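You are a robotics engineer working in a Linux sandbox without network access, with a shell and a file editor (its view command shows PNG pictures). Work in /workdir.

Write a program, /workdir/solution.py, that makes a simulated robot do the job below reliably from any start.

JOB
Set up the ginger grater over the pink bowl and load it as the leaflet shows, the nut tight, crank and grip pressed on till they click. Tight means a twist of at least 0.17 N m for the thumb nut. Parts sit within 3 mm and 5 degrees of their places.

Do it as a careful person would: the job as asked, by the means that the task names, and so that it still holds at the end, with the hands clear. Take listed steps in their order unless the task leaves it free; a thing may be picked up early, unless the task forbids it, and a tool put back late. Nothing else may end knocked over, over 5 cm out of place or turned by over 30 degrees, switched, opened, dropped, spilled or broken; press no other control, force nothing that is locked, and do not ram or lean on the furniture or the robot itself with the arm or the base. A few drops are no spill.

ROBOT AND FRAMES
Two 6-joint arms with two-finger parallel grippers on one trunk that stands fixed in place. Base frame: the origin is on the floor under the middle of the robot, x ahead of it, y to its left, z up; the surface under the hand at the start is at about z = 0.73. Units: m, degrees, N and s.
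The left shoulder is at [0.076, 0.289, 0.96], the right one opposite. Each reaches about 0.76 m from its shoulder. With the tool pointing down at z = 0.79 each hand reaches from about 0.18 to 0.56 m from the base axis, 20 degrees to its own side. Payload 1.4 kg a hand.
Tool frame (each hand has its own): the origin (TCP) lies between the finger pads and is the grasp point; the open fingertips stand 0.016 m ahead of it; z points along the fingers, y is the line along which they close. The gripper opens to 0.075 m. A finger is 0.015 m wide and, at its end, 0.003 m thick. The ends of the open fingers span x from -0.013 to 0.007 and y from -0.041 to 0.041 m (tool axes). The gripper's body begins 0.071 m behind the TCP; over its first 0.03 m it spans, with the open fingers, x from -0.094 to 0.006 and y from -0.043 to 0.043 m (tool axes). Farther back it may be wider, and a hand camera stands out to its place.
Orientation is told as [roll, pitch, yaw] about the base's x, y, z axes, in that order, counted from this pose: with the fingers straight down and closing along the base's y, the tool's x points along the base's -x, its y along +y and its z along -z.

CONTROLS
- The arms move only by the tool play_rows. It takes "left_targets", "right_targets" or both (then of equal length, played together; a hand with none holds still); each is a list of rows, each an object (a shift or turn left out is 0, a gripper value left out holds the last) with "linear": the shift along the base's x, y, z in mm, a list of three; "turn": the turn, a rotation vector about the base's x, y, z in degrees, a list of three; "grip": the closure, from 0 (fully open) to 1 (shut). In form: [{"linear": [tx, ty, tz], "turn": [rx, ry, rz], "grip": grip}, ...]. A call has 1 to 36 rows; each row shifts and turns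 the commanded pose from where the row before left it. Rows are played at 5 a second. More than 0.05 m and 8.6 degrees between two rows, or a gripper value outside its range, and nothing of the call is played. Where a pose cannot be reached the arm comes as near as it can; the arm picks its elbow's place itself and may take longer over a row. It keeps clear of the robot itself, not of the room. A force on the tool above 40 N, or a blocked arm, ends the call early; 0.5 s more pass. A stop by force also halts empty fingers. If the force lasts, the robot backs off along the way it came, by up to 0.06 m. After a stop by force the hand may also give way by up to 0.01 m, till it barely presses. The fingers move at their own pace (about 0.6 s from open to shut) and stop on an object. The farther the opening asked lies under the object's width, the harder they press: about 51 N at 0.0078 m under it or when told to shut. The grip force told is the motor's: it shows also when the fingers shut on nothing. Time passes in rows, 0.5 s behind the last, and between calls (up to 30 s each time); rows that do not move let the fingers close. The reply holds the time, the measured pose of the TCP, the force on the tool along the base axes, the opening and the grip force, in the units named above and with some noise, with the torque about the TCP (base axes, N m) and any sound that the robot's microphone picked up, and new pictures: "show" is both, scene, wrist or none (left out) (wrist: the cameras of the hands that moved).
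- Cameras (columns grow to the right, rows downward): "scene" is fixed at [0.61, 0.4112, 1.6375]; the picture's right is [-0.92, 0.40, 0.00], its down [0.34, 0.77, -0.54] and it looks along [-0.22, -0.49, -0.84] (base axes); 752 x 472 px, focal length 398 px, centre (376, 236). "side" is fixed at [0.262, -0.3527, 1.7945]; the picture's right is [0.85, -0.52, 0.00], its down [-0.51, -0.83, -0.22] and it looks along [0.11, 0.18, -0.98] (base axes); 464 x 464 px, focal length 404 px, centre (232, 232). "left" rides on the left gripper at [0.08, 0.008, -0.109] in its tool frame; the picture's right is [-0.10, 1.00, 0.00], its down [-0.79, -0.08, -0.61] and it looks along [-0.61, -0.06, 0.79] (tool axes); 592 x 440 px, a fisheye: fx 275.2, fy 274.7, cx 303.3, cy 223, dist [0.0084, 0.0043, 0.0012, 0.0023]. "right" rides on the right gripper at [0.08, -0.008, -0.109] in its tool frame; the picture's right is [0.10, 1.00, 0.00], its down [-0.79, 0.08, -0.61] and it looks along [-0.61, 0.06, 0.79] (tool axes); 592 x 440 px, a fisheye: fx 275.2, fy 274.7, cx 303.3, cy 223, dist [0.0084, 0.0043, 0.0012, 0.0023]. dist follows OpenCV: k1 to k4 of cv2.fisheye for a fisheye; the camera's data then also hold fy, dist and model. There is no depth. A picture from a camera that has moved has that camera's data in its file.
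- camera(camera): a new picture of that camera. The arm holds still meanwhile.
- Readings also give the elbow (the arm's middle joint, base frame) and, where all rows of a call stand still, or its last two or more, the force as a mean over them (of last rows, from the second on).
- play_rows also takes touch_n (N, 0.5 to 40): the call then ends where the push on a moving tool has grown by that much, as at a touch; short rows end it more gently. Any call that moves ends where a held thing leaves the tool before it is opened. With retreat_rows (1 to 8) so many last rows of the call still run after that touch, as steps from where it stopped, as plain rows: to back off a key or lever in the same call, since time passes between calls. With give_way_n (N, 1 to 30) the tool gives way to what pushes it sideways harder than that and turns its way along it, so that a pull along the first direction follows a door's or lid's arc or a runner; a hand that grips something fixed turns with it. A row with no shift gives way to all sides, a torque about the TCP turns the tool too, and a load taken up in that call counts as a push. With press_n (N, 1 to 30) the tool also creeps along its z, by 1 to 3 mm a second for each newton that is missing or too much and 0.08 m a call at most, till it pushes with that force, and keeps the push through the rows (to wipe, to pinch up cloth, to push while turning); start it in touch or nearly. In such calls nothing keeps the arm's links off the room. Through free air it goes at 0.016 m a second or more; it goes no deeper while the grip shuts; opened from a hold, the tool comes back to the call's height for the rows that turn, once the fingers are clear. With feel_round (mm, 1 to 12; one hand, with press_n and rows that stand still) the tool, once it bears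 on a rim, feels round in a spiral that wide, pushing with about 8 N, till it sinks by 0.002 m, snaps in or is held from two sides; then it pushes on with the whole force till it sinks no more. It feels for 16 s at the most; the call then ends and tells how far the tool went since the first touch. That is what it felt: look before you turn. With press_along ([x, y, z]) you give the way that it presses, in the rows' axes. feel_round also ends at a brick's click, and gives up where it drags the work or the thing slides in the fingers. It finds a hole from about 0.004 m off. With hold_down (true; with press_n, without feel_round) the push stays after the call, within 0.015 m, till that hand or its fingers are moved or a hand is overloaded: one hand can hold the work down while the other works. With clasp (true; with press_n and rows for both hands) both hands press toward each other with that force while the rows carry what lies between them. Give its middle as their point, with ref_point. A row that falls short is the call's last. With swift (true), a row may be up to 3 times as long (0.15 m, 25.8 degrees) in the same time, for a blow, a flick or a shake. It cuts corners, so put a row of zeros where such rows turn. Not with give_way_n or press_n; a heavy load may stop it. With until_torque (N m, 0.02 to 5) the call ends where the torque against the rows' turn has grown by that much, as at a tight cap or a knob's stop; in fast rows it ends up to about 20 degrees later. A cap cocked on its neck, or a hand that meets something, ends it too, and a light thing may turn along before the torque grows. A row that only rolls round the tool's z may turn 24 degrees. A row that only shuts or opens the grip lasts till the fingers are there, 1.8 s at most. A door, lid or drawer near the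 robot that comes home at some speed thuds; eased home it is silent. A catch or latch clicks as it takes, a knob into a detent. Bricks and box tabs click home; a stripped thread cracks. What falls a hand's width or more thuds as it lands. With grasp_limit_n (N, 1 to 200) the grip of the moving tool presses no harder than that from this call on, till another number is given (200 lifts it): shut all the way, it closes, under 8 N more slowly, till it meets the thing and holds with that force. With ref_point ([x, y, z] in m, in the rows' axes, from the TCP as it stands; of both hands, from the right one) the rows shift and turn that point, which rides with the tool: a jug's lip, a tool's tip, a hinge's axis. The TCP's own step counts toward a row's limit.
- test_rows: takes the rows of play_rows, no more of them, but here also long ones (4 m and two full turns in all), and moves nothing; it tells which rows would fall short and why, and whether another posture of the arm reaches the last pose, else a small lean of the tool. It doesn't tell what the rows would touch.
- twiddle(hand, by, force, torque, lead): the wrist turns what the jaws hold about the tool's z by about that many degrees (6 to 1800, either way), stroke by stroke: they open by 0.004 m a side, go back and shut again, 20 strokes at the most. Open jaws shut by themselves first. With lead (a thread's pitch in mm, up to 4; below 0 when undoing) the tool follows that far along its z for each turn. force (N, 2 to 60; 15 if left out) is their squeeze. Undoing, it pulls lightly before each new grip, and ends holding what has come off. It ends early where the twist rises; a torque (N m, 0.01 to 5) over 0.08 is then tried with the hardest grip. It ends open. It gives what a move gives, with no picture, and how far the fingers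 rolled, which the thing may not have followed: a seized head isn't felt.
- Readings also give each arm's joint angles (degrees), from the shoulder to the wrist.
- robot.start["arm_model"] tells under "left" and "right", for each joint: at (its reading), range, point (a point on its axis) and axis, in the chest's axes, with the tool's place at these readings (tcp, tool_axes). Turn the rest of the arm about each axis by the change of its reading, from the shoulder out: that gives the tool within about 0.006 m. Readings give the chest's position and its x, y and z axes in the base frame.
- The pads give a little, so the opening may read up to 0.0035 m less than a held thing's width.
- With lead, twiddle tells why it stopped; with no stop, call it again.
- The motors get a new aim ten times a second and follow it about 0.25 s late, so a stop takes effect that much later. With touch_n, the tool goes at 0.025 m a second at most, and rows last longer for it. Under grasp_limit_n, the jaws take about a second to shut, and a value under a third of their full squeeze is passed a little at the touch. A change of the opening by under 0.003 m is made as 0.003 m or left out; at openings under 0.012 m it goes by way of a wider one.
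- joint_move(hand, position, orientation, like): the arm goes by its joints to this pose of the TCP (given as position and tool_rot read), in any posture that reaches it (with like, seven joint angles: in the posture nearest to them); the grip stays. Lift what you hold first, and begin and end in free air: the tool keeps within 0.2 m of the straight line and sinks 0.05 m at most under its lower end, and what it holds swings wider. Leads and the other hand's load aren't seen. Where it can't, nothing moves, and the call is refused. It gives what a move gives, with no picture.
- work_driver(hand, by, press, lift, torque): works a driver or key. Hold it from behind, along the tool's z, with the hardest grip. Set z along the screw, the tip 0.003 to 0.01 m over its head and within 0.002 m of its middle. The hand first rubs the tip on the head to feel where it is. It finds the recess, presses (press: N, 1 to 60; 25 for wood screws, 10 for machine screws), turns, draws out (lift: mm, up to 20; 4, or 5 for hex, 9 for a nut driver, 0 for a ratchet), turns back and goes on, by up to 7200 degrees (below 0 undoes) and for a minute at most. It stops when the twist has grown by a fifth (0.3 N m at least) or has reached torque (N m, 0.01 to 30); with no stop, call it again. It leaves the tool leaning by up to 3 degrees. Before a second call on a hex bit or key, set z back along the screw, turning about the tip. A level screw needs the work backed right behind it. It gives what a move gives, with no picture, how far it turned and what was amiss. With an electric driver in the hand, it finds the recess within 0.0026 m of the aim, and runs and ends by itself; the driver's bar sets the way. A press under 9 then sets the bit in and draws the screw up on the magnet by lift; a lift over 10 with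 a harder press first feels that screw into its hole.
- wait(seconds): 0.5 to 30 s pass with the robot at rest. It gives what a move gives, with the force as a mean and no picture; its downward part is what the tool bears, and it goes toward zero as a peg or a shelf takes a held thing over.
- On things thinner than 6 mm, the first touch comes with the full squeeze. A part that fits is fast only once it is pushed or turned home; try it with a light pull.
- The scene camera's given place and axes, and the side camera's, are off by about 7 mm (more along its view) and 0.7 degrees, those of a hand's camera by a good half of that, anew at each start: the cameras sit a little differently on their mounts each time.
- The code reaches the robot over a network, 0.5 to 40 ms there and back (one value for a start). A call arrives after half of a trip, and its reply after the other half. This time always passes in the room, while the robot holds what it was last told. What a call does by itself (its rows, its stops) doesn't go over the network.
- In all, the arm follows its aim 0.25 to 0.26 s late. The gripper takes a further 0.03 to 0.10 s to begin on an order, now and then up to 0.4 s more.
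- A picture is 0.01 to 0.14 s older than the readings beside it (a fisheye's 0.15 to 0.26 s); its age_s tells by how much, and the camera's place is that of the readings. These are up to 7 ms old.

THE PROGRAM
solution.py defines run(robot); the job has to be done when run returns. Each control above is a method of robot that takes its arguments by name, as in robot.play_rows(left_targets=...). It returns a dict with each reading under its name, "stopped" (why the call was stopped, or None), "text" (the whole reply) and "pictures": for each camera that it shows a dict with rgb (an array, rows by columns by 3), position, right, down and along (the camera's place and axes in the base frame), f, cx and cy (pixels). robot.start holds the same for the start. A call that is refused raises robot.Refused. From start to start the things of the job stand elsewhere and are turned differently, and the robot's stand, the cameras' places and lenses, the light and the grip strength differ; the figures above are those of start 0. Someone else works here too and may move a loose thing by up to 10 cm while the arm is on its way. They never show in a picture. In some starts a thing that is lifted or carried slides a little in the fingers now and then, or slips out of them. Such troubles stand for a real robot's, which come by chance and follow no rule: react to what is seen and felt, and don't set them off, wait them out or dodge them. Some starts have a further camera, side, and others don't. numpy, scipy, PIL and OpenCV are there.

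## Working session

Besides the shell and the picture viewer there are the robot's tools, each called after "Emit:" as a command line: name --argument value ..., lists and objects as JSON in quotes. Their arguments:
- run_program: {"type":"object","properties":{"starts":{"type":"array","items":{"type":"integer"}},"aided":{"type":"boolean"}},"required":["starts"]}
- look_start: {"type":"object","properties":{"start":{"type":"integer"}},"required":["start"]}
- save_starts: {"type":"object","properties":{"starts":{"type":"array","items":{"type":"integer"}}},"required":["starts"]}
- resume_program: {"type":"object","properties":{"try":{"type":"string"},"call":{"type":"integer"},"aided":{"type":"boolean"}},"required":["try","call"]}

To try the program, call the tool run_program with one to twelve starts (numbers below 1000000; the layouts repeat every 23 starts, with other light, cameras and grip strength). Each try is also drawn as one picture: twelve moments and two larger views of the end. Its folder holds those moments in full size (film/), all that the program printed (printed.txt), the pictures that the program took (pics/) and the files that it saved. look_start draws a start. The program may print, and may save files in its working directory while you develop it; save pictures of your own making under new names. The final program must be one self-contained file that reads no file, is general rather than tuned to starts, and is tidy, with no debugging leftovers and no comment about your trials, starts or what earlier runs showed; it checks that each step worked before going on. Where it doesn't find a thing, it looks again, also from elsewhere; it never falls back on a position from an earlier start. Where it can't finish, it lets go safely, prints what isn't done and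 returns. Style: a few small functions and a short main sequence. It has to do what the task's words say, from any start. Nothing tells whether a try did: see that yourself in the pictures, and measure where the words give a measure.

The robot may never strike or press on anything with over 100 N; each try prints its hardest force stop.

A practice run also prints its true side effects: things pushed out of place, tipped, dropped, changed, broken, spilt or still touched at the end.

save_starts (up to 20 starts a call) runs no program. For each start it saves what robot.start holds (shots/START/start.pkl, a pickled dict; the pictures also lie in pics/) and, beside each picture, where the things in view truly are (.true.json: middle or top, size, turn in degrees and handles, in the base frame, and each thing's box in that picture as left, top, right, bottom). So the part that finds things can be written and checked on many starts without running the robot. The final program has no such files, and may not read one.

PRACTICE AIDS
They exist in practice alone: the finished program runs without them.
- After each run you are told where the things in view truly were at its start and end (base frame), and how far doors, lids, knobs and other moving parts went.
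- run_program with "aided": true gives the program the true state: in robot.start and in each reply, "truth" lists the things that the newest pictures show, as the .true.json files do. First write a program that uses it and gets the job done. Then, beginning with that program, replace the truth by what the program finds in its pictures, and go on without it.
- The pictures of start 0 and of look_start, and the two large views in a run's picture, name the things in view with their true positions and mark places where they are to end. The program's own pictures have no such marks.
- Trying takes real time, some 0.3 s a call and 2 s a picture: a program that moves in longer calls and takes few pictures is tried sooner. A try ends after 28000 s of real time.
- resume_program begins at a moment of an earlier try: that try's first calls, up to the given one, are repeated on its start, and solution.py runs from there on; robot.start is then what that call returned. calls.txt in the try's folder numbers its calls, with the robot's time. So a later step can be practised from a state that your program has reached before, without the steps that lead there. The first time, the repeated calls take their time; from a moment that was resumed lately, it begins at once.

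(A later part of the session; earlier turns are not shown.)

```bash
cd /workdir/dev; cat > /tmp/e.py <<'E'
import sys; sys.path.insert(0,'/workdir/dev')
from sub import *
redef('79','lower','''
def lower(arm, seat):
    """Takes the held chunk down as far as the fingers go freely into the hopper, since a longer fall may topple it."""
    for height in np.interp(range(14), (0, 10), (50, seat.short - 5)):
        nudge(arm, seat.over(height))
        if seat.miss[2] > height + 2 and arm.push[2] < -2.5:
            height = seat.miss[2] + 2
            drive({arm: arm.read}, 0.25)
            break
    settle(arm, seat.over(height), 1, 3)


def drop_in(arm, hopper):
    """Lets the chunk fall, and narrows the jaws again before they come out, since open ones may catch in the hopper and lift it."""
    arm.held.hang_on(hopper)
    arm.busy, width = False, arm.width
    for _ in range(6):
        drive({arm: arm.read}, 0.4)
        set_jaws(arm, width + 4.5)
        set_jaws(arm, 14, GINGER.squeeze)
        if arm.width < 17:
            break
        settle(arm, shift(z=4) @ arm.pose)
    glide(arm, arm.pose @ shift(z=-45))
''')
sub('79','let_go(arm, hopper, 4.5)','drop_in(arm, hopper)')
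E
python3 /tmp/e.py; grep -n "_trace(" hooks.py m.py | cut -c1-300; cd ..; cat > /tmp/x.py <<'E'
import glob,re
for d in sorted(glob.glob('/workdir/runs/05[78]_*')):
    L=open(d+'/log.txt').read().split('\n')
    for i,l in enumerate(L):
        if 'hopper 4.50' in l:
            j=max(k for k in range(i) if 'slid' in L[k])
            if any('LAG' in s for s in L[j:i]) or sum(' miss ' in s for s in L[j:i])<12:
                print(d[-3:],[round(float(re.findall(r'-?[\d.]+',s.split('miss')[1])[2])) if 'miss' in s else 'L' for s in L[j+1:i]])
E
python3 /tmp/x.py; ./T 058_start123 | sed -n '/STEP thumb/,/STEP hous/p' | cut -c1-200 | head -30
```

```text
hooks.py:34:def _trace(name,result=False):
hooks.py:91:for _n in 'take_hold pick let_go fetch enter insert travel set_jaws confirm frame_mouth inspect find scan set_down press_crank drag clear_away put_aside start_nut tighten back_drum lose rake wobble'.split(): _trace(_n)
hooks.py:92:for _n in 'twist crank_angle'.split(): _trace(_n,True)
112 [55, 52, 46, 44, 39, 37, 34, 32, 26, 22, 19, 19, 'L', 'L']
122 [53, 52, 46, 45, 39, 38, 34, 28, 27, 27, 'L', 26]
124 [54, 49, 46, 45, 44, 41, 38, 38]
123 [54, 51, 48, 45, 43, 39, 37, 34, 34, 33]
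125 [52, 50, 49, 45, 42, 41, 36, 35, 33, 32]
127 [54, 50, 48, 46, 44, 39, 37, 37]
130 [54, 52, 44, 44, 42, 39, 37, 35, 34, 34]
135 [55, 52, 48, 47, 44, 39, 36, 34, 31, 29, 28, 27, 'L', 'L']
 687 STEP thumb nut
 692 > pick right nut [-3. 5.2 23.4 76.4 132.3 -20.5] 24.20
 706 > set_down right [471.9 -239.7 730. 0. 0. 131.7]
 717 slid 6.87 of 16 F 4.34
 722 > pick right nut [0. -0. 22. 178.5 -23.5 -0.] 24.20
 737 > start_nut right _
 742 > enter right _ 5.30
 759 slid 3.68 of 4.56 F 1.72
 765 slid 0.09 of 7 F 6.44
 765 > tighten right _
 769 LAG [-1.5 -1.9 -4.2]
 785 LAG [-1.9 -2. -3.4]
 809 LAG [-1.6 -1.9 -3.3]
 817 LAG [-1.7 -1.8 -3.4]
 825 LAG [-2. -1.8 -3.7]
 834 LAG [-2.1 -2. -3.8]
 843 LAG [-1.4 -2. -3.3]
 858 LAG [-1.7 -2. -4.8]
 866 LAG [-1.5 -2.1 -3.3]
 868 LAG [-1.2 -1.7 -3.8]
 874 LAG [-1.5 -1.9 -4.4]
 882 LAG [-1.6 -2. -3.5]
 883 LAG [-1.4 -1.7 -3.8]
 890 LAG [-1.2 -2.3 -4.3]
 891 LAG [-1.1 -2. -4.4]
 892 LAG [-1.2 -1.6 -3.5]
 899 LAG [-1.5 -2.1 -3.2]
 907 LAG [-1.7 -2. -3.6]
 908 LAG [-1.1 -2. -4.1]
 909 LAG [-1. -1.8 -4.6]
```

```bash
cd /workdir; sed -i 's/rake wobble/rake wobble drop_in/' dev/hooks.py; awk '$1>=765 && $1<=1500' runs/058_start123/log.txt | awk '/STEP hous/{exit} / = /{printf "%s ",$3} /SETB|!!|> tighten|see/{print ""; print substr($0,1,170)}' | grep -v '^$' | sed 's/  */ /g'; grep -m3 "> twist" runs/058_start123/log.txt; (cd dev; python3 t_mv.py 058_start123 765 774 | sed 's/  */ /g'); grep -h -B3 "would meet" runs/058_start127/log.txt | cut -c1-250; for d in runs/05[578]*; do awk '/> tighten/{f=1} f&&/set_jaws .* 0 35/{n++} f&&/> twist/&&$(NF-1)>a{a=$(NF-1)} /SNAP 4/{printf "%d*%d ",n,a; exit}' $d/log.txt; done
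```

```text
 765 > tighten right _
-0.28 -0.15 -0.33 -0.18 -0.35 -0.14 -0.35 -0.14 -0.38 -0.14 -0.34 -0.16 -0.31 -0.17 -0.35 
 829 see r base 0.92 115 d [-0.3 0.4 0.7 0. 0.2 -0.1] sd 1.78
-0.17 -0.30 -0.09 -0.42 -0.21 -0.37 -0.10 -0.31 -0.08 -0.40 -0.15 -0.38 -0.15 -0.35 -0.12 -0.36 
 894 see r base 0.94 116 d [-0.3 0.6 0.7 -0.2 0.2 -0.2] sd 1.74
-0.20 -0.30 -0.16 -0.35 -0.16 -0.37 -0.14 -0.32 -0.14 -0.35 -0.19 -0.33 -0.12 -0.33 -0.17 -0.34 
 959 see r base 0.93 116 d [-0.3 0.5 0.8 -0. 0.2 -0.2] sd 1.72
-0.10 -0.37 -0.17 -0.36 -0.16 -0.37 -0.19 -0.36 -0.18 -0.33 -0.17 -0.34 -0.17 -0.36 -0.19 -0.25 
1024 see r base 0.92 114 d [-0.3 0.6 0.7 -0.2 0.2 -0.2] sd 1.73
-0.20 -0.37 -0.16 -0.42 -0.16 -0.39 -0.20 -0.45 -0.18 -0.31 -0.17 -0.37 -0.16 -0.35 -0.22 -0.45 
1089 see r base 0.94 121 d [-0.3 0.5 0.8 0. 0.3 -0.2] sd 1.82
-0.18 -0.39 -0.15 -0.37 -0.18 -0.38 -0.16 -0.33 -0.14 -0.39 -0.19 -0.36 -0.20 -0.35 -0.14 -0.33 
1154 see r base 0.93 114 d [-0.3 0.7 0.6 -0.2 0.2 -0.2] sd 1.75
-0.16 -0.39 -0.13 -0.34 0.14 -0.41 -0.06 -0.35 0.13 -0.39 0.08 
1195 SETBACK the nut does not get tight
1198 > tighten right _
1202 see r nut 0.75 39 d [ 2.1 1.2 -3.8 0.2 -0. -0. ] sd 2.12
1204 see r nut 0.74 43 d [ 1.1 1.3 -1.9 -0.1 0.4 -0. ] sd 1.12
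1206 see r nut 0.69 47 d [ 0. 0.1 -0.5 -0.2 0.1 -0. ] sd 1.00
-0.25 0.14 -0.40 0.07 -0.38 -0.09 -0.33 0.13 -0.34 0.04 -0.27 -0.08 -0.28 0.16 -0.32 
1275 see r base 0.92 114 d [ 0. 0.1 1.2 -0.2 0.2 -0.3] sd 1.63
0.06 -0.36 -0.12 -0.41 0.12 -0.32 -0.00 -0.39 -0.10 -0.37 0.09 -0.48 0.04 -0.38 -0.14 -0.43 
1340 see r base 0.94 116 d [-0.2 0.3 0.5 -0.1 0.1 -0.3] sd 1.69
0.10 -0.44 0.00 -0.39 -0.12 -0.46 0.10 -0.41 0.02 -0.45 -0.09 -0.41 0.14 -0.42 0.00 -0.43 
1405 see r base 0.94 116 d [-0.2 0.5 0.6 -0.1 0.2 -0.2] sd 1.91
-0.11 -0.38 0.14 -0.35 -0.04 -0.34 -0.17 -0.35 0.18 -0.37 0.12 0.10 0.07 0.16 0.14 0.06 0.08 0.04 0.13 0.14 0.15 0.07 
1460 !! play_rows None right : row 2 (row 2: the arm would meet the robot's body; short by 0.002 m and 7.0 degrees)
1460 SETBACK the robot was in its own way
1463 SETBACK the robot was in its own way
1463 > tighten right _
1467 see r nut 0.73 37 d [ 2.2 1.3 -2.9 0.2 0. -0. ] sd 1.93
1469 see r nut 0.76 46 d [ 1.6 1. -2. -0.1 0.3 -0.1] sd 1.19
1471 see r nut 0.59 39 d [ 1.2 0.6 -0.7 -0.1 0.2 -0. ] sd 1.00
0.03 0.42 -0.02 0.52 
1496 see l base 0.82 45 d [-0.6 -1.6 -0. 0.1 -0. 0.2] sd 2.42
1496 see l nut 0.00 0 d [-0. 0. -0. 0. 0. 0.] sd 1.82
1497 see r base 0.95 123 d [ 0.3 -1.5 0.8 -0.2 0.2 -0.4] sd 1.85
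1497 see r nut 0.90 44 d [-0. 0.8 0.9 -0.3 -0. 0. ] sd 0.87
 761  > twist right [ 320.5 -141. 752.1 -0.2 -0.2 -19.4] 35 4
 767  > twist right [ 320.5 -141. 752.1 -0.2 -0.2 -19.4] -39.17 0
 772  > twist right [ 320.5 -141. 752.1 -0.2 -0.2 -19.4] 60 0
765 r [ 39. 24. 124. 30. -1. -70.] d [ 1.4 0. 2.4 -3.7 -2.1 0.9] tcp [ 319. -148. 781.] [-2.7 -0. -6.1] 1203.5
766 r [ 40. 24. 127. 26. -3. -70.] d [ 1.6 -0.4 1.6 -2.4 -2.8 0.8] tcp [ 319. -148. 780.] [-0.3 0.6 -0.3] 1204.2
769 r [ 37. 22. 128. 32. 1. -112.] d [ 2. -1.7 4.1 -4.9 -1.1 1.7] tcp [ 314. -150. 775.] [-7.7 2.3 -3.2] 1208.9
770 r [ 36. 24. 126. 34. 1. -112.] d [ 1.8 -1.8 4.7 -4.9 -1.2 1.6] tcp [ 318. -152. 774.] [-9.9 -0.3 -4.4] 1209.6
771 r [ 36. 24. 125. 35. 1. -112.] d [ 1.7 -1.9 4.7 -4.3 -1.1 1.6] tcp [ 319. -151. 775.] [-11.3 -1.8 -3.8] 1210.3
774 r [ 38. 29. 120. 32. -3. -51.] d [ 1.3 -0.6 1.4 -2.2 -2.1 0.9] tcp [ 320. -148. 776.] [ 0.1 1.6 -0.4] 1215.2
 179    > set_jaws left 48.20
 180    > travel left [-57.7 26.5 114.8 42. -2.4 75.7]
 183    see l nut 0.83 37 d [-1. -0.8 0.1 -0.4 0.2 0. ] sd 5.76
 184    !! play_rows None left : row 1 (row 1: the arm would meet the robot's body; short by 0.006 m and 0.0 degrees)
39*60 39*60 39*60 40*60 44*55 30*60 39*60 35*65 42*65 43*55 33*65 39*60 40*60 33*70 31*75 36*65 43*55 39*60 43*55 31*75 39*60 36*65 82*60 40*60 39*60 39*60 39*60 36*65 43*55 39*60 35*65 33*70 39*60 50*55 
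```

```bash
cd /workdir/dev; cat > t_drift.py <<'E'
from load import *
import re
np.set_printoptions(precision=1,suppress=True,linewidth=200)
for d in sorted(glob.glob('/workdir/runs/'+sys.argv[1])):
    R=pickle.load(open(d+'/rec.pkl','rb')); L=open(d+'/log.txt').read().split('\n')
    rows=[(n,side,to_step(inv(links(side,a1)[-1])@links(side,r1)[-1])[3:],(links(side,r1)[-1]-links(side,a1)[-1])[:3,3],r1-a1) for n,side,a0,r0,a1,r1,t in R[2] if abs(a1[1:]-[-10,110,65,0,0]).max()<.01]
    if len(sys.argv)>2:
        for r in rows:
            if r[1]==sys.argv[2]: print(r[0],str(r[2:]).replace('array','').replace('  ',' '))
    else: print(d[-3:],*[(s[0],f"{max(norm(r[2]) for r in rows if r[1]==s):.1f}/{max(norm(r[3]) for r in rows if r[1]==s):.0f}") for s in ('left','right')],end=' | ')
E
python3 t_drift.py '05[578]*' | tr -d "(),'"; echo; python3 t_drift.py 058_start123 right | awk 'NR%2' | tr -d '(),' | sed 's/  */ /g'; grep "!!" ../runs/058_start123/log.txt | cut -c1-130;  python3 t_drift.py 058_start126 right | awk 'NR%3==1'| tr -d '(),' | sed 's/  */ /g'
```

```text
100 l 0.6/3 r 0.6/5 | 101 l 0.6/2 r 0.5/4 | 102 l 0.7/3 r 0.4/4 | 103 l 0.4/2 r 0.4/3 | 104 l 0.6/5 r 0.7/4 | 105 l 0.4/3 r 0.5/3 | 106 l 0.7/2 r 0.5/3 | 107 l 0.5/4 r 0.7/5 | 108 l 0.6/3 r 0.5/5 | 109 l 0.6/4 r 0.6/3 | 110 l 0.6/3 r 0.7/3 | 111 l 0.5/3 r 0.6/5 | 112 l 0.6/4 r 0.6/4 | 113 l 0.5/4 r 0.4/4 | 114 l 0.6/3 r 0.6/3 | 115 l 0.7/4 r 0.7/4 | 116 l 0.6/3 r 0.6/3 | 117 l 0.5/4 r 0.6/4 | 118 l 0.5/4 r 1.0/4 | 119 l 0.5/6 r 0.8/4 | 120 l 0.4/3 r 0.5/4 | 121 l 0.5/3 r 0.9/4 | 122 l 0.6/4 r 0.4/4 | 124 l 0.7/4 r 0.5/2 | 123 l 0.7/3 r 2.3/11 | 125 l 0.5/4 r 0.5/2 | 126 l 0.4/4 r 0.5/4 | 127 l 1.1/3 r 0.5/3 | 128 l 0.6/6 r 0.7/3 | 129 l 0.6/3 r 0.7/5 | 130 l 0.6/4 r 0.6/5 | 131 l 0.5/6 r 0.6/5 | 132 l 0.5/3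 r 0.7/3 | 133 l 0.4/3 r 0.9/5 | 134 l 0.5/4 r 0.4/3 | 135 l 1.1/6 r 0.7/6 | 
3 [ 0.2 0.3 -0. ] [ 0.3 0.2 -0. ] [ 0.2 0.3 -0.3 0.3 -0.2 0.2]
488 [0.4 1.8 0.1] [-8.3 -3.7 -4.1] [-1.2 0.2 0.7 0.9 -0.1 -1.1]
688 [ 0.6 2.2 -0.3] [-8. -2.1 -5.6] [-0.6 0.5 0.8 0.9 -0.5 -0.9]
1861 [-0.7 -0.4 -0.6] [-2. 2.1 -2.1] [-0. -1. 1.3 -0.7 0.7 -0.6]
2000 [-0.3 -0.7 -0.5] [ 0.1 -0.2 -0.9] [-0.2 -0.6 0.8 -0.8 0.4 -0.7]
 145  !! play_rows stopped in row 4 (right hand): the held thing left the tool; the commanded pose is now the measured one stopped
1460   !! play_rows None right : row 2 (row 2: the arm would meet the robot's body; short by 0.002 m and 7.0 degrees)
1710  !! play_rows None heard: snap
1770   !! play_rows None heard: snap
2019   !! play_rows stopped in row 6 (right hand): the held thing left the tool; the commanded pose is now the measured one stoppe
3 [ 0. -0. -0.3] [ 0.7 -0.6 -0.6] [-0. 0.2 0. -0.2 -0. -0.3]
1001 [0.1 0. 0.3] [3.4 1.9 2.3] [ 0.7 0.6 -1. 0.4 -0.3 0.9]
1166 [-0. 0.1 0.3] [1.6 0.7 1.9] [ 0.2 0.4 -0.8 0.5 -0. 0.5]
```

```bash
cd /workdir/dev; cat > /tmp/x.py <<'E'
import sys; sys.path.insert(0,'/workdir/dev')
from load import *
import re
np.set_printoptions(precision=2,suppress=True,linewidth=200)
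D={}
for d in sorted(glob.glob('/workdir/runs/05[78]_*')):
    R=pickle.load(open(d+'/rec.pkl','rb')); L=open(d+'/log.txt').read().split('\n')
    G=np.array([np.array(re.findall(r'-?[\d.]+',l.split('[')[1]),float) for l in L if '> travel' in l])
    for s in ('left','right'): D[d[-3:],s]=[(a1,r1) for n,side,a0,r0,a1,r1,t in R[2] if side==s and abs(G-a1).max(1).min()<.06]
for k in (99,4,3,2,1.5,1):
    res={0:[],1:[]}
    for (run,s),M in D.items():
        p,Q=np.zeros(3),EYE
        for a,r in M:
            T=links(s,a)[-1]; aim=joints_for(s,shift(*p)@T@Q); e=to_step(inv(links(s,aim)[-1])@links(s,r)[-1])
            res[int((run,s) in (('123','right'),('116','left')))].append((norm(e[:3]),norm(e[3:]),abs(aim-r).max()))
            N=links(s,r+np.clip(aim-r,-k*FRICTION,k*FRICTION))[-1]; p=(N-T)[:3,3]; Q=inv(shift(*p)@T)@N
    print(k,*[np.percentile(res[i],[50,90,99],axis=0).T.ravel() for i in (0,1)])
E
python3 /tmp/x.py; cd ..;  for d in runs/05[78]*; do awk '/> tighten/{f=1} /SNAP 4/{exit} f&&/> twist/{a=$(NF-1)} f&&/ = /{if(a>20&&n<15){s+=$3;n++; if($3>mx||n==1)mx=$3} else if(a<-20&&m<15){b+=$3;m++} else if(a==5){if($3>t)t=$3;k++} else if(a>20) l=$3} END{printf "%.2f(%.2f)/%.2f/%.2f/%.2f,%d | ",s/n,mx,b/m,l,t,k}' $d/log.txt; done
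```

```text
99 [2.51 4.24 6.16 0.41 0.65 0.98 0.52 1.04 2.2 ] [ 3.86 12.32 16.13  0.69  2.15  2.43  1.1   4.52  6.99]
4 [2.53 4.73 8.5  0.44 0.76 1.24 0.55 1.13 2.77] [ 3.46  6.34 13.58  0.5   1.07  2.42  0.78  1.55  4.51]
3 [2.51 4.52 8.03 0.44 0.74 1.15 0.55 1.09 2.54] [ 2.85  5.75 12.76  0.48  0.93  2.31  0.62  1.41  4.77]
2 [2.48 4.43 7.15 0.44 0.73 1.05 0.54 1.04 2.33] [ 2.63  4.84 12.6   0.44  0.79  2.3   0.58  1.18  4.03]
1.5 [2.48 4.35 6.75 0.45 0.74 1.06 0.54 1.04 2.2 ] [ 2.6   4.99 12.39  0.44  0.73  2.3   0.52  1.01  3.59]
1 [2.51 4.42 6.85 0.46 0.75 1.08 0.56 1.07 2.19] [ 2.7   4.92 11.77  0.44  0.81  2.24  0.53  1.12  3.08]
0.13(0.18)/0.03/0.40/0.48,45 | 0.07(0.11)/-0.02/0.24/0.48,9 | 0.06(0.10)/-0.06/0.37/0.50,6 | 0.10(0.18)/-0.00/0.21/0.52,19 | 0.09(0.15)/-0.01/0.23/0.50,1 | 0.08(0.15)/-0.03/0.34/0.56,1 | 0.02(0.08)/-0.10/0.21/0.51,4 | 0.08(0.12)/-0.02/0.30/0.50,7 | 0.06(0.12)/-0.01/0.42/0.48,3 | 0.05(0.14)/-0.04/0.26/0.48,5 | 0.05(0.09)/-0.03/0.43/0.49,6 | 0.10(0.16)/-0.01/0.35/0.50,6 | -0.14(-0.08)/-0.35/0.42/0.52,13 | 0.01(0.07)/-0.06/0.29/0.49,2 | 0.06(0.11)/-0.04/0.31/0.48,4 | -0.01(0.05)/-0.14/0.34/0.49,8 | 0.04(0.10)/-0.04/0.36/0.56,7 | 0.06(0.12)/-0.05/0.34/0.51,1 | 0.07(0.13)/-0.01/0.40/0.52,6 | 0.07(0.16)/-0.01/0.30/0.49,8 | 0.11(0.17)/0.00/0.36/0.52,19 | 0.09(0.16)/-0.03/0.30/0.49,5 | 0.09(0.12)/-0.04/0.33/0.49,9 | 0.03(0.13)/-0.04/0.25/0.52,15 | 
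```

```bash
cd /workdir/dev; cat > /tmp/e.py <<'E'
import sys; sys.path.insert(0,'/workdir/dev')
from sub import *
sub('60',''' + arm.sag(arm.read) * ("blocked" in reply["text"])''','')
sub('65','''def travel(arm, goal):
''','''def travel(arm, goal):
    """Goes round all things to new joint angles. An empty arm in free air shows where its aim truly is."""
''')
sub('65','''            raise Blocked(f"the {arm.side} arm was held up")
''','''            raise Blocked(f"the {arm.side} arm was held up")
    if not arm.held:
        arm.aim = arm.read + np.clip(arm.aim - arm.read, -1.5 * FRICTION, 1.5 * FRICTION)
''')
E
python3 /tmp/e.py; cd ..; ./B 058_start126 'hand met' 9; n=$(grep -m1 "SETBACK" runs/058_start126/log.txt | awk '{print $1}'); (cd dev; python3 t_mv.py 058_start126 $((n-4)) $n | sed 's/  */ /g'); ./B 058_start133 'did not close' 9; ./B 058_start123 'a move was' 9
```

```text
 676 see r crank 0.77 77 d [-1.1 -0.4 -0.1 0.1 0.2 -0.1] sd 1.09
 676 > pick right crank [56. 12.8 26.3 76.6 -76.6 64.3] 8
 677 > travel right [-19.5 22.4 121.6 25.2 -2.9 46.6]
 679 see r crank 0.78 78 d [-1.7 -0.3 -2.7 0.5 -0.3 -0.4] sd 3.74
 681 see r crank 0.73 81 d [0.2 -0.4 -0.6 0.2 -0.1 -0.1] sd 1.30
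 683 see r crank 0.73 80 d [-0.7 -0.1 -0.6 0.1 -0.2 -0.3] sd 1.04
 684 LAG [1. -0.1 -4.]
 685 LAG [1.4 -0.3 -5.6]
 686 LAG [1.9 -0.4 -6.9]
 688 SETBACK the right hand met something
684 r [-20. 32. 122. 15. -3. 46.] d [-0. -0.8 -0.3 1. 0.1 0.2] tcp [ 388. -395. 751.] [0.8 0.1 4.9] 974.9
685 r [-20. 33. 122. 14. -3. 46.] d [-0. -1.1 -0.3 1.5 0.3 0.4] tcp [ 388. -394. 751.] [0.4 1. 6.6] 975.6
686 r [-20. 33. 122. 13. -3. 46.] d [ 0.1 -1.3 -0.4 2. 0.4 0.4] tcp [ 388. -394. 751.] [0.2 1.8 8.2] 976.4
687 r [-20. 33. 122. 13. -3. 46.] d [ 0.1 -1.6 -0.4 2.4 0.6 0.3] tcp [ 388. -395. 750.] [-0.1 2.4 9.5] 977.1
688 r [-20. 32. 122. 15. -3. 46.] d [ 0.1 -0.1 0. 0.2 0.2 0.4] tcp [ 388. -393. 751.] [-0.1 1.6 0.3] 977.8
 20 > travel left [13.1 44.8 70.6 56.9 -5.6 -3.5]
 22 see l bowl 0.78 97 d [-0.8 2.7 -1.4 0.2 -0.2 -0.4] sd 5.28
 22 see l base 0.88 149 d [3. -0.5 0.8 0.1 0.1 0.3] sd 2.54
 22 see l second_ginger 0.87 36 d [-0.2 -0.8 -0.8 -0. -0. -0.] sd 1.63
 22 > pick left bowl [-58.5 -15.7 59.9 106.5 138.7 9.7] 4
 23 > travel left [-20.3 22.4 110.6 38.8 3.2 51.8]
 25 see l bowl 0.89 85 d [-1.4 -0.4 -0.1 -0.3 -0.5 0.4] sd 4.50
 27 see l bowl 0.07 7 d [-0.8 0.4 -0.3 0. 0.1 0.] sd 1.53
 29 see l bowl 0.04 3 d [0.4 -0.5 0.2 -0.1 -0. -0.1] sd 1.81
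 33 SETBACK the fingers did not close on the bowl
 128 plan [582.1 -175.7] 33.71 (1 498 -207 0) (0 566 -264 -32) (1 521 -226 -55) (1 491 -174 -80) (1 456 -145 -105) 
 128 > drag _ 1 .. ..
 129 > travel right [11.2 63.5 49.9 38. -4.7 8.6]
 131 see r base 0.93 287 d [0.1 1.5 0.3 -0.2 0.3 0.2] sd 4.09
 133 see r base 0.97 278 d [-0.1 0.1 -0.7 0. 0.1 -0.1] sd 1.53
 135 see r base 0.97 257 d [0.2 -1.1 -0.6 -0. 0. 0.] sd 1.58
 145 !! play_rows stopped in row 4 (right hand): the held thing left the tool; the commanded pose is now the measur
 145 hauled [-110.7 -74.1 0.2] of [-103.3 -72.5 0.] align 0.29 w 0.00 F [-0. 0. -0.]
 145 > let_go right
 148 SETBACK a move was stopped: stopped in row 4 (right hand): the held thing left the tool; the commanded pose is
```

```bash
cd /workdir/dev; cat > /tmp/e.py <<'E'
import sys; sys.path.insert(0,'/workdir/dev')
from sub import *
sub('79','''    taken = [t.place[0, 3] for t in world.things if t.parent is hopper and t is not ginger]
    free = [x for x in range(-16, 17, 4) if all(abs(x - t) > 18 for t in taken)]
''','''    others = [t for t in world.things if t.parent is hopper and t is not ginger]
    free = [x for x in range(-16, 17, 4) if all(abs(x - other.place[0, 3]) > 18 for other in others)]
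    for other in others:
        other.loosen(spread(2, 2, 0.5, 2, 2, 0))
''')
sub('79','''.score > SEEN:
            return
''','''.score > SEEN and all(observe(view, t).score > GLIMPSED for t in others):
            return
''')
E
python3 /tmp/e.py; grep -n "def _jaws" -A6 fake.py | cut -c1-200; ./F 1 12; python3 build.py m
```

```text
10:def _jaws(a,width,squeeze=200): a.width=float(min(width,75)) if width else getattr(a,'want',0); _D.n+=1
11-def _take(a,th,g,width): a.want=width; _th(a,th,g,width)
12-_th=take_hold
13-def _inspect(th):
14-    w,spot=th.world,th.middle
15-    arm=min(w.arms,key=lambda arm:(arm.busy,norm(spot-SHOULDER[arm.side]))); rest(arm.other)
16-    point_camera(arm,spot,[th],unit(w.chance.normal(EYE[:2,:3],0.5)),150+norm(th.shape.half)); th.known=3.; th.lead=1.
12 calls 432 drags 1 downs 0 lim 0 site [359. -65.] -118.0 19s []
1 calls 490 drags 2 downs 2 lim 0 site [373.  47.] -104.0 36s []
```

```bash
cd /workdir; grep -c "def drop_in\|dev hooks" solution.py
```

```text
2
```

Emit:
run_program --starts '[136,137,138,139,140,141,142,143,144,145,146,147]'

```text
start 136: the program ran to its end; ended at 1618 s after 1242 calls; force stops 0; side effects: none; picture: runs/059_start136/film.png
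truly, at the start (base frame, m): grater base middle [0.552, 0.015, 0.745], turned -74.0 degrees; catch bowl middle [0.474, 0.266, 0.76], turned 166.0 degrees; grater column middle [0.517, -0.198, 0.765], turned -78.0 degrees; drum housing middle [0.395, -0.273, 0.778], turned 159.0 degrees; grating drum middle [0.306, 0.158, 0.764], turned 101.0 degrees; feed hopper middle [0.585, -0.391, 0.758], turned 70.0 degrees; ginger chunk middle [0.275, 0.333, 0.748], turned -165.0 degrees; ginger chunk middle [0.63, 0.198, 0.748], turned -43.0 degrees; pusher middle [0.312, -0.431, 0.764], turned 5.0 degrees; thumb nut middle [0.343, -0.074, 0.739], turned 154.0 degrees; grater crank middle [0.641, -0.295, 0.74], turned 63.0 degrees; crank grip middle [0.379, -0.183, 0.742], turned 48.0 degrees; drum cradle middle [0.304, 0.167, 0.742], turned -79.0 degrees
truly, at the end (base frame, m): grater base middle [0.427, 0.024, 0.745], turned -111.0 degrees; catch bowl middle [0.442, 0.06, 0.774], turned 126.0 degrees; grater column middle [0.395, -0.027, 0.779], turned -111.0 degrees; drum housing middle [0.407, -0.026, 0.844], turned -111.0 degrees; grating drum middle [0.408, -0.023, 0.847], turned 159.0 degrees; feed hopper middle [0.408, -0.025, 0.907], turned -111.0 degrees; ginger chunk middle [0.412, -0.014, 0.89], turned 48.0 degrees; ginger chunk middle [0.404, -0.039, 0.89], turned -68.0 degrees; pusher middle [0.408, -0.026, 0.942], turned 69.0 degrees; thumb nut middle [0.357, -0.013, 0.76], turned 155.0 degrees; grater crank middle [0.385, -0.078, 0.821], turned 162.0 degrees; crank grip middle [0.376, -0.092, 0.793], turned -21.0 degrees; drum cradle middle [0.305, 0.167, 0.742], turned -80.0 degrees
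The grater is set up and loaded.

start 137: the program ran to its end; ended at 1858 s after 1390 calls; force stops 0; side effects: none; picture: runs/059_start137/film.png
truly, at the start (base frame, m): grater base middle [0.512, 0.019, 0.745], turned 115.0 degrees; catch bowl middle [0.529, 0.32, 0.76], turned -81.0 degrees; grater column middle [0.424, -0.284, 0.765], turned -122.0 degrees; drum housing middle [0.665, -0.446, 0.778], turned 174.0 degrees; grating drum middle [0.365, 0.291, 0.764], turned 58.0 degrees; feed hopper middle [0.661, -0.12, 0.758], turned -95.0 degrees; ginger chunk middle [0.395, 0.491, 0.748], turned -21.0 degrees; ginger chunk middle [0.685, 0.235, 0.748], turned -59.0 degrees; pusher middle [0.62, -0.231, 0.764], turned -101.0 degrees; thumb nut middle [0.558, -0.224, 0.739], turned -71.0 degrees; grater crank middle [0.341, 0.05, 0.74], turned 153.0 degrees; crank grip middle [0.559, -0.386, 0.742], turned 102.0 degrees; drum cradle middle [0.37, 0.299, 0.742], turned -122.0 degrees
truly, at the end (base frame, m): grater base middle [0.434, -0.054, 0.745], turned -115.0 degrees; catch bowl middle [0.451, -0.02, 0.775], turned -125.0 degrees; grater column middle [0.398, -0.104, 0.779], turned -115.0 degrees; drum housing middle [0.41, -0.104, 0.844], turned -114.0 degrees; grating drum middle [0.411, -0.101, 0.847], turned 156.0 degrees; feed hopper middle [0.411, -0.102, 0.907], turned -113.0 degrees; ginger chunk middle [0.406, -0.111, 0.89], turned -164.0 degrees; ginger chunk middle [0.416, -0.089, 0.89], turned -113.0 degrees; pusher middle [0.41, -0.102, 0.943], turned -113.0 degrees; thumb nut middle [0.361, -0.087, 0.76], turned 154.0 degrees; grater crank middle [0.386, -0.155, 0.821], turned 159.0 degrees; crank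 grip middle [0.378, -0.168, 0.792], turned -24.0 degrees; drum cradle middle [0.37, 0.299, 0.742], turned -122.0 degrees
The grater is set up and loaded.

start 138: the program ran to its end; ended at 1779 s after 1299 calls; force stops 0; side effects: none; picture: runs/059_start138/film.png
truly, at the start (base frame, m): grater base middle [0.462, -0.01, 0.745], turned 8.0 degrees; catch bowl middle [0.605, 0.185, 0.76], turned 108.0 degrees; grater column middle [0.667, -0.059, 0.765], turned -173.0 degrees; drum housing middle [0.602, -0.198, 0.778], turned -95.0 degrees; grating drum middle [0.365, 0.166, 0.764], turned 98.0 degrees; feed hopper middle [0.52, -0.355, 0.758], turned 180.0 degrees; ginger chunk middle [0.449, 0.218, 0.748], turned 70.0 degrees; ginger chunk middle [0.487, 0.151, 0.748], turned -65.0 degrees; pusher middle [0.552, -0.424, 0.764], turned 57.0 degrees; thumb nut middle [0.477, -0.558, 0.739], turned -2.0 degrees; grater crank middle [0.435, -0.243, 0.74], turned 63.0 degrees; crank grip middle [0.386, -0.411, 0.742], turned 21.0 degrees; drum cradle middle [0.363, 0.175, 0.742], turned -82.0 degrees
truly, at the end (base frame, m): grater base middle [0.422, -0.036, 0.745], turned -103.0 degrees; catch bowl middle [0.431, 0.001, 0.774], turned 79.0 degrees; grater column middle [0.397, -0.092, 0.779], turned -102.0 degrees; drum housing middle [0.409, -0.089, 0.844], turned -100.0 degrees; grating drum middle [0.41, -0.086, 0.847], turned 169.0 degrees; feed hopper middle [0.41, -0.088, 0.907], turned -101.0 degrees; ginger chunk middle [0.408, -0.101, 0.89], turned 48.0 degrees; ginger chunk middle [0.413, -0.077, 0.89], turned -87.0 degrees; pusher middle [0.41, -0.088, 0.942], turned 79.0 degrees; thumb nut middle [0.358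, -0.084, 0.76], turned -107.0 degrees; grater crank middle [0.396, -0.144, 0.821], turned 172.0 degrees; crank grip middle [0.39, -0.159, 0.793], turned -11.0 degrees; drum cradle middle [0.363, 0.175, 0.742], turned -83.0 degrees
setting the base in reach: a move was stopped: stopped in row 5 (right hand): the held thing left the tool; the commanded pose is now the measured one
setting the base in reach: the base lies the other way round
The grater is set up and loaded.

start 139: the program ran to its end; ended at 1275 s after 988 calls; force stops 0; side effects: none; picture: runs/059_start139/film.png
truly, at the start (base frame, m): grater base middle [0.328, 0.068, 0.745], turned -91.0 degrees; catch bowl middle [0.542, 0.296, 0.76], turned -111.0 degrees; grater column middle [0.499, 0.0, 0.765], turned 173.0 degrees; drum housing middle [0.602, 0.147, 0.778], turned -72.0 degrees; grating drum middle [0.388, 0.37, 0.764], turned 106.0 degrees; feed hopper middle [0.587, 0.056, 0.758], turned 167.0 degrees; ginger chunk middle [0.372, 0.26, 0.748], turned 57.0 degrees; ginger chunk middle [0.338, 0.213, 0.748], turned -18.0 degrees; pusher middle [0.375, -0.201, 0.764], turned 138.0 degrees; thumb nut middle [0.479, -0.201, 0.739], turned 25.0 degrees; grater crank middle [0.426, -0.129, 0.74], turned 17.0 degrees; crank grip middle [0.427, -0.364, 0.742], turned 41.0 degrees; drum cradle middle [0.386, 0.379, 0.742], turned -74.0 degrees
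truly, at the end (base frame, m): grater base middle [0.328, 0.067, 0.745], turned -91.0 degrees; catch bowl middle [0.33, 0.106, 0.774], turned -147.0 degrees; grater column middle [0.315, 0.007, 0.779], turned -91.0 degrees; drum housing middle [0.326, 0.012, 0.844], turned -91.0 degrees; grating drum middle [0.326, 0.016, 0.847], turned 179.0 degrees; feed hopper middle [0.326, 0.014, 0.907], turned 89.0 degrees; ginger chunk middle [0.328, -0.002, 0.89], turned 121.0 degrees; ginger chunk middle [0.325, 0.022, 0.89], turned 73.0 degrees; pusher middle [0.326, 0.015, 0.943], turned -91.0 degrees; thumb nut middle [0.275, 0.008, 0.76], turned 79.0 degrees; grater crank middle [0.324, -0.044, 0.821], turned -178.0 degrees; crank grip middle [0.322, -0.06, 0.792], turned -1.0 degrees; drum cradle middle [0.385, 0.379, 0.742], turned -74.0 degrees
The grater is set up and loaded.

start 140: the program ran to its end; ended at 2293 s after 914 calls; force stops 0; side effects: none; picture: runs/059_start140/film.png
truly, at the start (base frame, m): grater base middle [0.379, -0.07, 0.745], turned 27.0 degrees; catch bowl middle [0.437, 0.233, 0.76], turned -100.0 degrees; grater column middle [0.257, -0.237, 0.765], turned -119.0 degrees; drum housing middle [0.543, -0.248, 0.778], turned -6.0 degrees; grating drum middle [0.272, 0.166, 0.764], turned 106.0 degrees; feed hopper middle [0.442, -0.223, 0.758], turned -167.0 degrees; ginger chunk middle [0.439, 0.099, 0.748], turned 0.0 degrees; ginger chunk middle [0.582, 0.279, 0.748], turned 178.0 degrees; pusher middle [0.284, -0.338, 0.764], turned -4.0 degrees; thumb nut middle [0.583, -0.423, 0.739], turned -5.0 degrees; grater crank middle [0.412, -0.394, 0.74], turned -87.0 degrees; crank grip middle [0.342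, -0.457, 0.742], turned 38.0 degrees; drum cradle middle [0.269, 0.175, 0.742], turned -74.0 degrees
truly, at the end (base frame, m): grater base middle [0.329, 0.024, 0.745], turned -107.0 degrees; catch bowl middle [0.332, 0.348, 0.76], turned -63.0 degrees; grater column middle [0.301, -0.03, 0.779], turned -108.0 degrees; drum housing middle [0.543, -0.248, 0.778], turned -6.0 degrees; grating drum middle [0.279, 0.184, 0.764], turned 121.0 degrees; feed hopper middle [0.442, -0.223, 0.758], turned -167.0 degrees; ginger chunk middle [0.52, 0.141, 0.742], turned -141.0 degrees; ginger chunk middle [0.582, 0.279, 0.748], turned 178.0 degrees; pusher middle [0.284, -0.338, 0.764], turned -4.0 degrees; thumb nut middle [0.345, 0.328, 0.743], turned 96.0 degrees; grater crank middle [0.412, -0.394, 0.74], turned -87.0 degrees; crank grip middle [0.342, -0.457, 0.742], turned 38.0 degrees; drum cradle middle [0.276, 0.191, 0.742], turned -60.0 degrees
setting the base in reach: a move was stopped: stopped in row 4 (left hand): the arm was blocked; the commanded pose is now the measured one
thumb nut: the robot was in its own way
thumb nut: the nut is not where it was
thumb nut: not found: nut
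thumb nut: not found: nut
thumb nut: not found: nut
thumb nut: not found: nut
thumb nut: not found: nut
thumb nut: the nut is not where it was
Not done: thumb nut, housing, drum, crank, grip, letting the crank hang, hopper, first ginger, second ginger, pusher

start 141: the program ran to its end; ended at 1801 s after 1378 calls; force stops 0; side effects: none; picture: runs/059_start141/film.png
truly, at the start (base frame, m): grater base middle [0.529, -0.121, 0.745], turned 172.0 degrees; catch bowl middle [0.545, 0.14, 0.76], turned 159.0 degrees; grater column middle [0.351, -0.222, 0.765], turned -10.0 degrees; drum housing middle [0.627, -0.306, 0.778], turned -30.0 degrees; grating drum middle [0.386, 0.14, 0.764], turned 77.0 degrees; feed hopper middle [0.5, -0.605, 0.758], turned -133.0 degrees; ginger chunk middle [0.359, 0.024, 0.748], turned -36.0 degrees; ginger chunk middle [0.405, 0.314, 0.748], turned 85.0 degrees; pusher middle [0.37, -0.46, 0.764], turned 171.0 degrees; thumb nut middle [0.66, -0.492, 0.739], turned 46.0 degrees; grater crank middle [0.492, -0.318, 0.74], turned 137.0 degrees; crank grip middle [0.553, -0.474, 0.742], turned 151.0 degrees; drum cradle middle [0.389, 0.15, 0.742], turned -103.0 degrees
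truly, at the end (base frame, m): grater base middle [0.445, -0.065, 0.745], turned -108.0 degrees; catch bowl middle [0.457, -0.028, 0.774], turned 135.0 degrees; grater column middle [0.415, -0.119, 0.779], turned -107.0 degrees; drum housing middle [0.427, -0.117, 0.844], turned -106.0 degrees; grating drum middle [0.428, -0.114, 0.847], turned 164.0 degrees; feed hopper middle [0.428, -0.115, 0.907], turned -106.0 degrees; ginger chunk middle [0.43, -0.105, 0.89], turned -39.0 degrees; ginger chunk middle [0.424, -0.129, 0.89], turned 32.0 degrees; pusher middle [0.426, -0.114, 0.943], turned -106.0 degrees; thumb nut middle [0.377, -0.107, 0.76], turned 163.0 degrees; grater crank middle [0.412, -0.172, 0.821], turned 175.0 degrees; crank grip middle [0.408, -0.187, 0.792], turned -16.0 degrees; drum cradle middle [0.388, 0.15, 0.742], turned -103.0 degrees
The grater is set up and loaded.

start 142: the program ran to its end; ended at 1418 s after 1026 calls; force stops 0; side effects: none; picture: runs/059_start142/film.png
truly, at the start (base frame, m): grater base middle [0.313, -0.03, 0.745], turned -119.0 degrees; catch bowl middle [0.525, 0.181, 0.76], turned 91.0 degrees; grater column middle [0.273, -0.187, 0.765], turned -87.0 degrees; drum housing middle [0.522, 0.016, 0.778], turned 54.0 degrees; grating drum middle [0.253, 0.185, 0.764], turned 74.0 degrees; feed hopper middle [0.323, -0.243, 0.758], turned -174.0 degrees; ginger chunk middle [0.393, 0.32, 0.748], turned -78.0 degrees; ginger chunk middle [0.438, 0.276, 0.748], turned -18.0 degrees; pusher middle [0.31, -0.551, 0.764], turned 28.0 degrees; thumb nut middle [0.457, -0.171, 0.739], turned 135.0 degrees; grater crank middle [0.338, -0.396, 0.74], turned -134.0 degrees; crank grip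 middle [0.243, -0.423, 0.742], turned 104.0 degrees; drum cradle middle [0.256, 0.194, 0.742], turned -106.0 degrees
truly, at the end (base frame, m): grater base middle [0.357, 0.02, 0.745], turned -101.0 degrees; catch bowl middle [0.365, 0.058, 0.774], turned 80.0 degrees; grater column middle [0.334, -0.037, 0.779], turned -101.0 degrees; drum housing middle [0.346, -0.033, 0.844], turned -99.0 degrees; grating drum middle [0.346, -0.03, 0.847], turned 171.0 degrees; feed hopper middle [0.346, -0.031, 0.907], turned -99.0 degrees; ginger chunk middle [0.342, -0.044, 0.89], turned -30.0 degrees; ginger chunk middle [0.348, -0.02, 0.89], turned -57.0 degrees; pusher middle [0.346, -0.031, 0.942], turned 81.0 degrees; thumb nut middle [0.295, -0.029, 0.76], turned 115.0 degrees; grater crank middle [0.335, -0.089, 0.821], turned 174.0 degrees; crank grip middle [0.33, -0.104, 0.792], turned -9.0 degrees; drum cradle middle [0.256, 0.194, 0.742], turned -106.0 degrees
The grater is set up and loaded.

start 143: the program ran to its end; ended at 1480 s after 1105 calls; force stops 0; side effects: none; picture: runs/059_start143/film.png
truly, at the start (base frame, m): grater base middle [0.484, 0.081, 0.745], turned -74.0 degrees; catch bowl middle [0.608, 0.302, 0.76], turned -179.0 degrees; grater column middle [0.44, -0.235, 0.765], turned 93.0 degrees; drum housing middle [0.57, -0.096, 0.778], turned 96.0 degrees; grating drum middle [0.299, 0.235, 0.764], turned 72.0 degrees; feed hopper middle [0.544, -0.316, 0.758], turned 24.0 degrees; ginger chunk middle [0.501, 0.393, 0.748], turned -23.0 degrees; ginger chunk middle [0.502, 0.467, 0.748], turned -40.0 degrees; pusher middle [0.399, -0.318, 0.764], turned 129.0 degrees; thumb nut middle [0.396, -0.148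, 0.739], turned 133.0 degrees; grater crank middle [0.463, -0.488, 0.74], turned 180.0 degrees; crank grip middle [0.311, 0.006, 0.742], turned -39.0 degrees; drum cradle middle [0.302, 0.244, 0.742], turned -108.0 degrees
truly, at the end (base frame, m): grater base middle [0.436, 0.052, 0.745], turned -101.0 degrees; catch bowl middle [0.443, 0.089, 0.774], turned 127.0 degrees; grater column middle [0.413, -0.005, 0.779], turned -101.0 degrees; drum housing middle [0.424, -0.002, 0.844], turned -99.0 degrees; grating drum middle [0.425, 0.002, 0.847], turned 171.0 degrees; feed hopper middle [0.424, 0.0, 0.907], turned 81.0 degrees; ginger chunk middle [0.422, -0.01, 0.89], turned -76.0 degrees; ginger chunk middle [0.425, 0.015, 0.89], turned -104.0 degrees; pusher middle [0.424, -0.001, 0.942], turned -99.0 degrees; thumb nut middle [0.373, 0.003, 0.76], turned -53.0 degrees; grater crank middle [0.413, -0.057, 0.821], turned 173.0 degrees; crank grip middle [0.408, -0.072, 0.792], turned -9.0 degrees; drum cradle middle [0.302, 0.244, 0.742], turned -108.0 degrees
thumb nut: the nut is not where it was
The grater is set up and loaded.

start 144: the program ran to its end; ended at 1563 s after 1200 calls; force stops 0; side effects: none; picture: runs/059_start144/film.png
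truly, at the start (base frame, m): grater base middle [0.476, 0.113, 0.745], turned -11.0 degrees; catch bowl middle [0.338, 0.487, 0.76], turned -154.0 degrees; grater column middle [0.385, -0.218, 0.765], turned 4.0 degrees; drum housing middle [0.374, -0.34, 0.778], turned 30.0 degrees; grating drum middle [0.304, 0.282, 0.764], turned 76.0 degrees; feed hopper middle [0.512, -0.069, 0.758], turned 171.0 degrees; ginger chunk middle [0.486, 0.411, 0.748], turned -59.0 degrees; ginger chunk middle [0.47, 0.503, 0.748], turned 117.0 degrees; pusher middle [0.598, -0.305, 0.764], turned -84.0 degrees; thumb nut middle [0.504, -0.327, 0.739], turned -168.0 degrees; grater crank middle [0.3, -0.219, 0.74], turned 91.0 degrees; crank grip middle [0.486, -0.259, 0.742], turned 105.0 degrees; drum cradle middle [0.306, 0.291, 0.742], turned -104.0 degrees
truly, at the end (base frame, m): grater base middle [0.365, 0.023, 0.745], turned -88.0 degrees; catch bowl middle [0.364, 0.062, 0.774], turned 131.0 degrees; grater column middle [0.355, -0.037, 0.779], turned -88.0 degrees; drum housing middle [0.365, -0.031, 0.844], turned -86.0 degrees; grating drum middle [0.365, -0.028, 0.847], turned -177.0 degrees; feed hopper middle [0.366, -0.03, 0.907], turned 94.0 degrees; ginger chunk middle [0.365, -0.041, 0.89], turned -57.0 degrees; ginger chunk middle [0.366, -0.014, 0.89], turned 13.0 degrees; pusher middle [0.366, -0.029, 0.942], turned -86.0 degrees; thumb nut middle [0.314, -0.038, 0.76], turned -28.0 degrees; grater crank middle [0.366, -0.088, 0.821], turned -174.0 degrees; crank grip middle [0.365, -0.104, 0.793], turned 3.0 degrees; drum cradle middle [0.306, 0.291, 0.742], turned -104.0 degrees
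thumb nut: the nut is not where it was
The grater is set up and loaded.

start 145: the program ran to its end; ended at 1880 s after 1394 calls; force stops 0; side effects: none; picture: runs/059_start145/film.png
truly, at the start (base frame, m): grater base middle [0.459, -0.043, 0.745], turned -14.0 degrees; catch bowl middle [0.614, 0.207, 0.76], turned 103.0 degrees; grater column middle [0.574, -0.334, 0.765], turned 63.0 degrees; drum housing middle [0.453, -0.223, 0.778], turned -177.0 degrees; grating drum middle [0.462, 0.228, 0.764], turned 114.0 degrees; feed hopper middle [0.448, -0.32, 0.758], turned -63.0 degrees; ginger chunk middle [0.571, 0.427, 0.748], turned -55.0 degrees; ginger chunk middle [0.553, 0.324, 0.748], turned -95.0 degrees; pusher middle [0.492, -0.523, 0.764], turned -57.0 degrees; thumb nut middle [0.516, -0.416, 0.739], turned -106.0 degrees; grater crank middle [0.425, -0.419, 0.74], turned 21.0 degrees; crank grip middle [0.366, -0.302, 0.742], turned -84.0 degrees; drum cradle middle [0.458, 0.237, 0.742], turned -66.0 degrees
truly, at the end (base frame, m): grater base middle [0.421, 0.027, 0.745], turned -103.0 degrees; catch bowl middle [0.43, 0.064, 0.774], turned 31.0 degrees; grater column middle [0.397, -0.029, 0.779], turned -103.0 degrees; drum housing middle [0.409, -0.026, 0.844], turned -103.0 degrees; grating drum middle [0.41, -0.022, 0.847], turned 166.0 degrees; feed hopper middle [0.409, -0.024, 0.907], turned 77.0 degrees; ginger chunk middle [0.411, -0.014, 0.89], turned -83.0 degrees; ginger chunk middle [0.406, -0.038, 0.89], turned -69.0 degrees; pusher middle [0.409, -0.024, 0.942], turned 78.0 degrees; thumb nut middle [0.357, -0.02, 0.76], turned -12.0 degrees; grater crank middle [0.394, -0.08, 0.821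], turned 169.0 degrees; crank grip middle [0.387, -0.094, 0.793], turned -14.0 degrees; drum cradle middle [0.458, 0.237, 0.742], turned -66.0 degrees
column: the column slipped out of the fingers
column: the column slipped out of the fingers
column: the column slipped out of the fingers
thumb nut: the nut is not where it was
first ginger: the ginger slipped out of the fingers
The grater is set up and loaded.

start 146: the program ran to its end; ended at 3085 s after 1774 calls; force stops 0; side effects: none; picture: runs/059_start146/film.png
truly, at the start (base frame, m): grater base middle [0.587, -0.201, 0.745], turned 44.0 degrees; catch bowl middle [0.609, 0.03, 0.76], turned 10.0 degrees; grater column middle [0.339, -0.213, 0.765], turned 9.0 degrees; drum housing middle [0.402, -0.359, 0.778], turned 102.0 degrees; grating drum middle [0.48, 0.032, 0.764], turned 94.0 degrees; feed hopper middle [0.7, -0.464, 0.758], turned -158.0 degrees; ginger chunk middle [0.439, 0.221, 0.748], turned -153.0 degrees; ginger chunk middle [0.377, 0.117, 0.748], turned 81.0 degrees; pusher middle [0.403, -0.55, 0.764], turned -24.0 degrees; thumb nut middle [0.421, -0.181, 0.739], turned 103.0 degrees; grater crank middle [0.509, -0.415, 0.74], turned 88.0 degrees; crank grip middle [0.418, -0.476, 0.742], turned -151.0 degrees; drum cradle middle [0.48, 0.042, 0.742], turned -86.0 degrees
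truly, at the end (base frame, m): grater base middle [0.391, -0.116, 0.745], turned -126.0 degrees; catch bowl middle [0.414, -0.086, 0.774], turned 1.0 degrees; grater column middle [0.346, -0.158, 0.779], turned -126.0 degrees; drum housing middle [0.358, -0.161, 0.844], turned -125.0 degrees; grating drum middle [0.36, -0.158, 0.847], turned 145.0 degrees; feed hopper middle [0.359, -0.16, 0.907], turned -124.0 degrees; ginger chunk middle [0.353, -0.172, 0.914], turned -79.0 degrees; ginger chunk middle [0.357, -0.16, 0.884], turned -35.0 degrees; pusher middle [0.403, -0.55, 0.764], turned -24.0 degrees; thumb nut middle [0.313, -0.135, 0.76], turned 128.0 degrees; grater crank middle [0.326, -0.207, 0.821], turned 149.0 degrees; crank grip middle [0.316, -0.219, 0.792], turned -35.0 degrees
setting the base in reach: the housing is not where it was
setting the base in reach: the column slipped out of the fingers
setting the base in reach: the nut slipped out of the fingers
thumb nut: the nut slipped out of the fingers
first ginger: the ginger is not seen standing in the hopper
second ginger: the second_ginger is not seen standing in the hopper
second ginger: the second_ginger is not seen standing in the hopper
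second ginger: the second_ginger is not seen standing in the hopper
second ginger: the second_ginger is not seen standing in the hopper
second ginger: the second_ginger is not seen standing in the hopper
second ginger: the second_ginger is not seen standing in the hopper
second ginger: the second_ginger is not seen standing in the hopper
second ginger: the second_ginger is not seen standing in the hopper
Not done: second ginger, pusher

start 147: the program ran to its end; ended at 2548 s after 1736 calls; force stops 0; side effects: none; picture: runs/059_start147/film.png
truly, at the start (base frame, m): grater base middle [0.479, 0.054, 0.745], turned 15.0 degrees; catch bowl middle [0.552, 0.291, 0.76], turned 167.0 degrees; grater column middle [0.687, 0.073, 0.765], turned 140.0 degrees; drum housing middle [0.507, -0.124, 0.778], turned 38.0 degrees; grating drum middle [0.422, 0.237, 0.764], turned 95.0 degrees; feed hopper middle [0.644, -0.088, 0.758], turned 83.0 degrees; ginger chunk middle [0.665, 0.273, 0.748], turned 76.0 degrees; ginger chunk middle [0.672, 0.339, 0.748], turned -54.0 degrees; pusher middle [0.399, -0.319, 0.764], turned 121.0 degrees; thumb nut middle [0.468, -0.216, 0.739], turned -148.0 degrees; grater crank middle [0.774, -0.304, 0.74], turned 92.0 degrees; crank grip middle [0.555, -0.297, 0.742], turned -34.0 degrees; drum cradle middle [0.421, 0.247, 0.742], turned -85.0 degrees
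truly, at the end (base frame, m): grater base middle [0.421, 0.031, 0.745], turned -97.0 degrees; catch bowl middle [0.425, 0.069, 0.774], turned 158.0 degrees; grater column middle [0.403, -0.028, 0.779], turned -97.0 degrees; drum housing middle [0.414, -0.024, 0.844], turned -96.0 degrees; grating drum middle [0.415, -0.021, 0.847], turned 174.0 degrees; feed hopper middle [0.415, -0.022, 0.907], turned 84.0 degrees; ginger chunk middle [0.416, -0.011, 0.89], turned 116.0 degrees; ginger chunk middle [0.413, -0.036, 0.89], turned -58.0 degrees; pusher middle [0.416, -0.021, 0.942], turned 84.0 degrees; thumb nut middle [0.363, -0.023, 0.76], turned -141.0 degrees; grater crank middle [0.406, -0.08, 0.821], turned 177.0 degrees; crank grip middle [0.402, -0.095, 0.793], turned -6.0 degrees; drum cradle middle [0.421, 0.247, 0.742], turned -85.0 degrees
The grater is set up and loaded.
```

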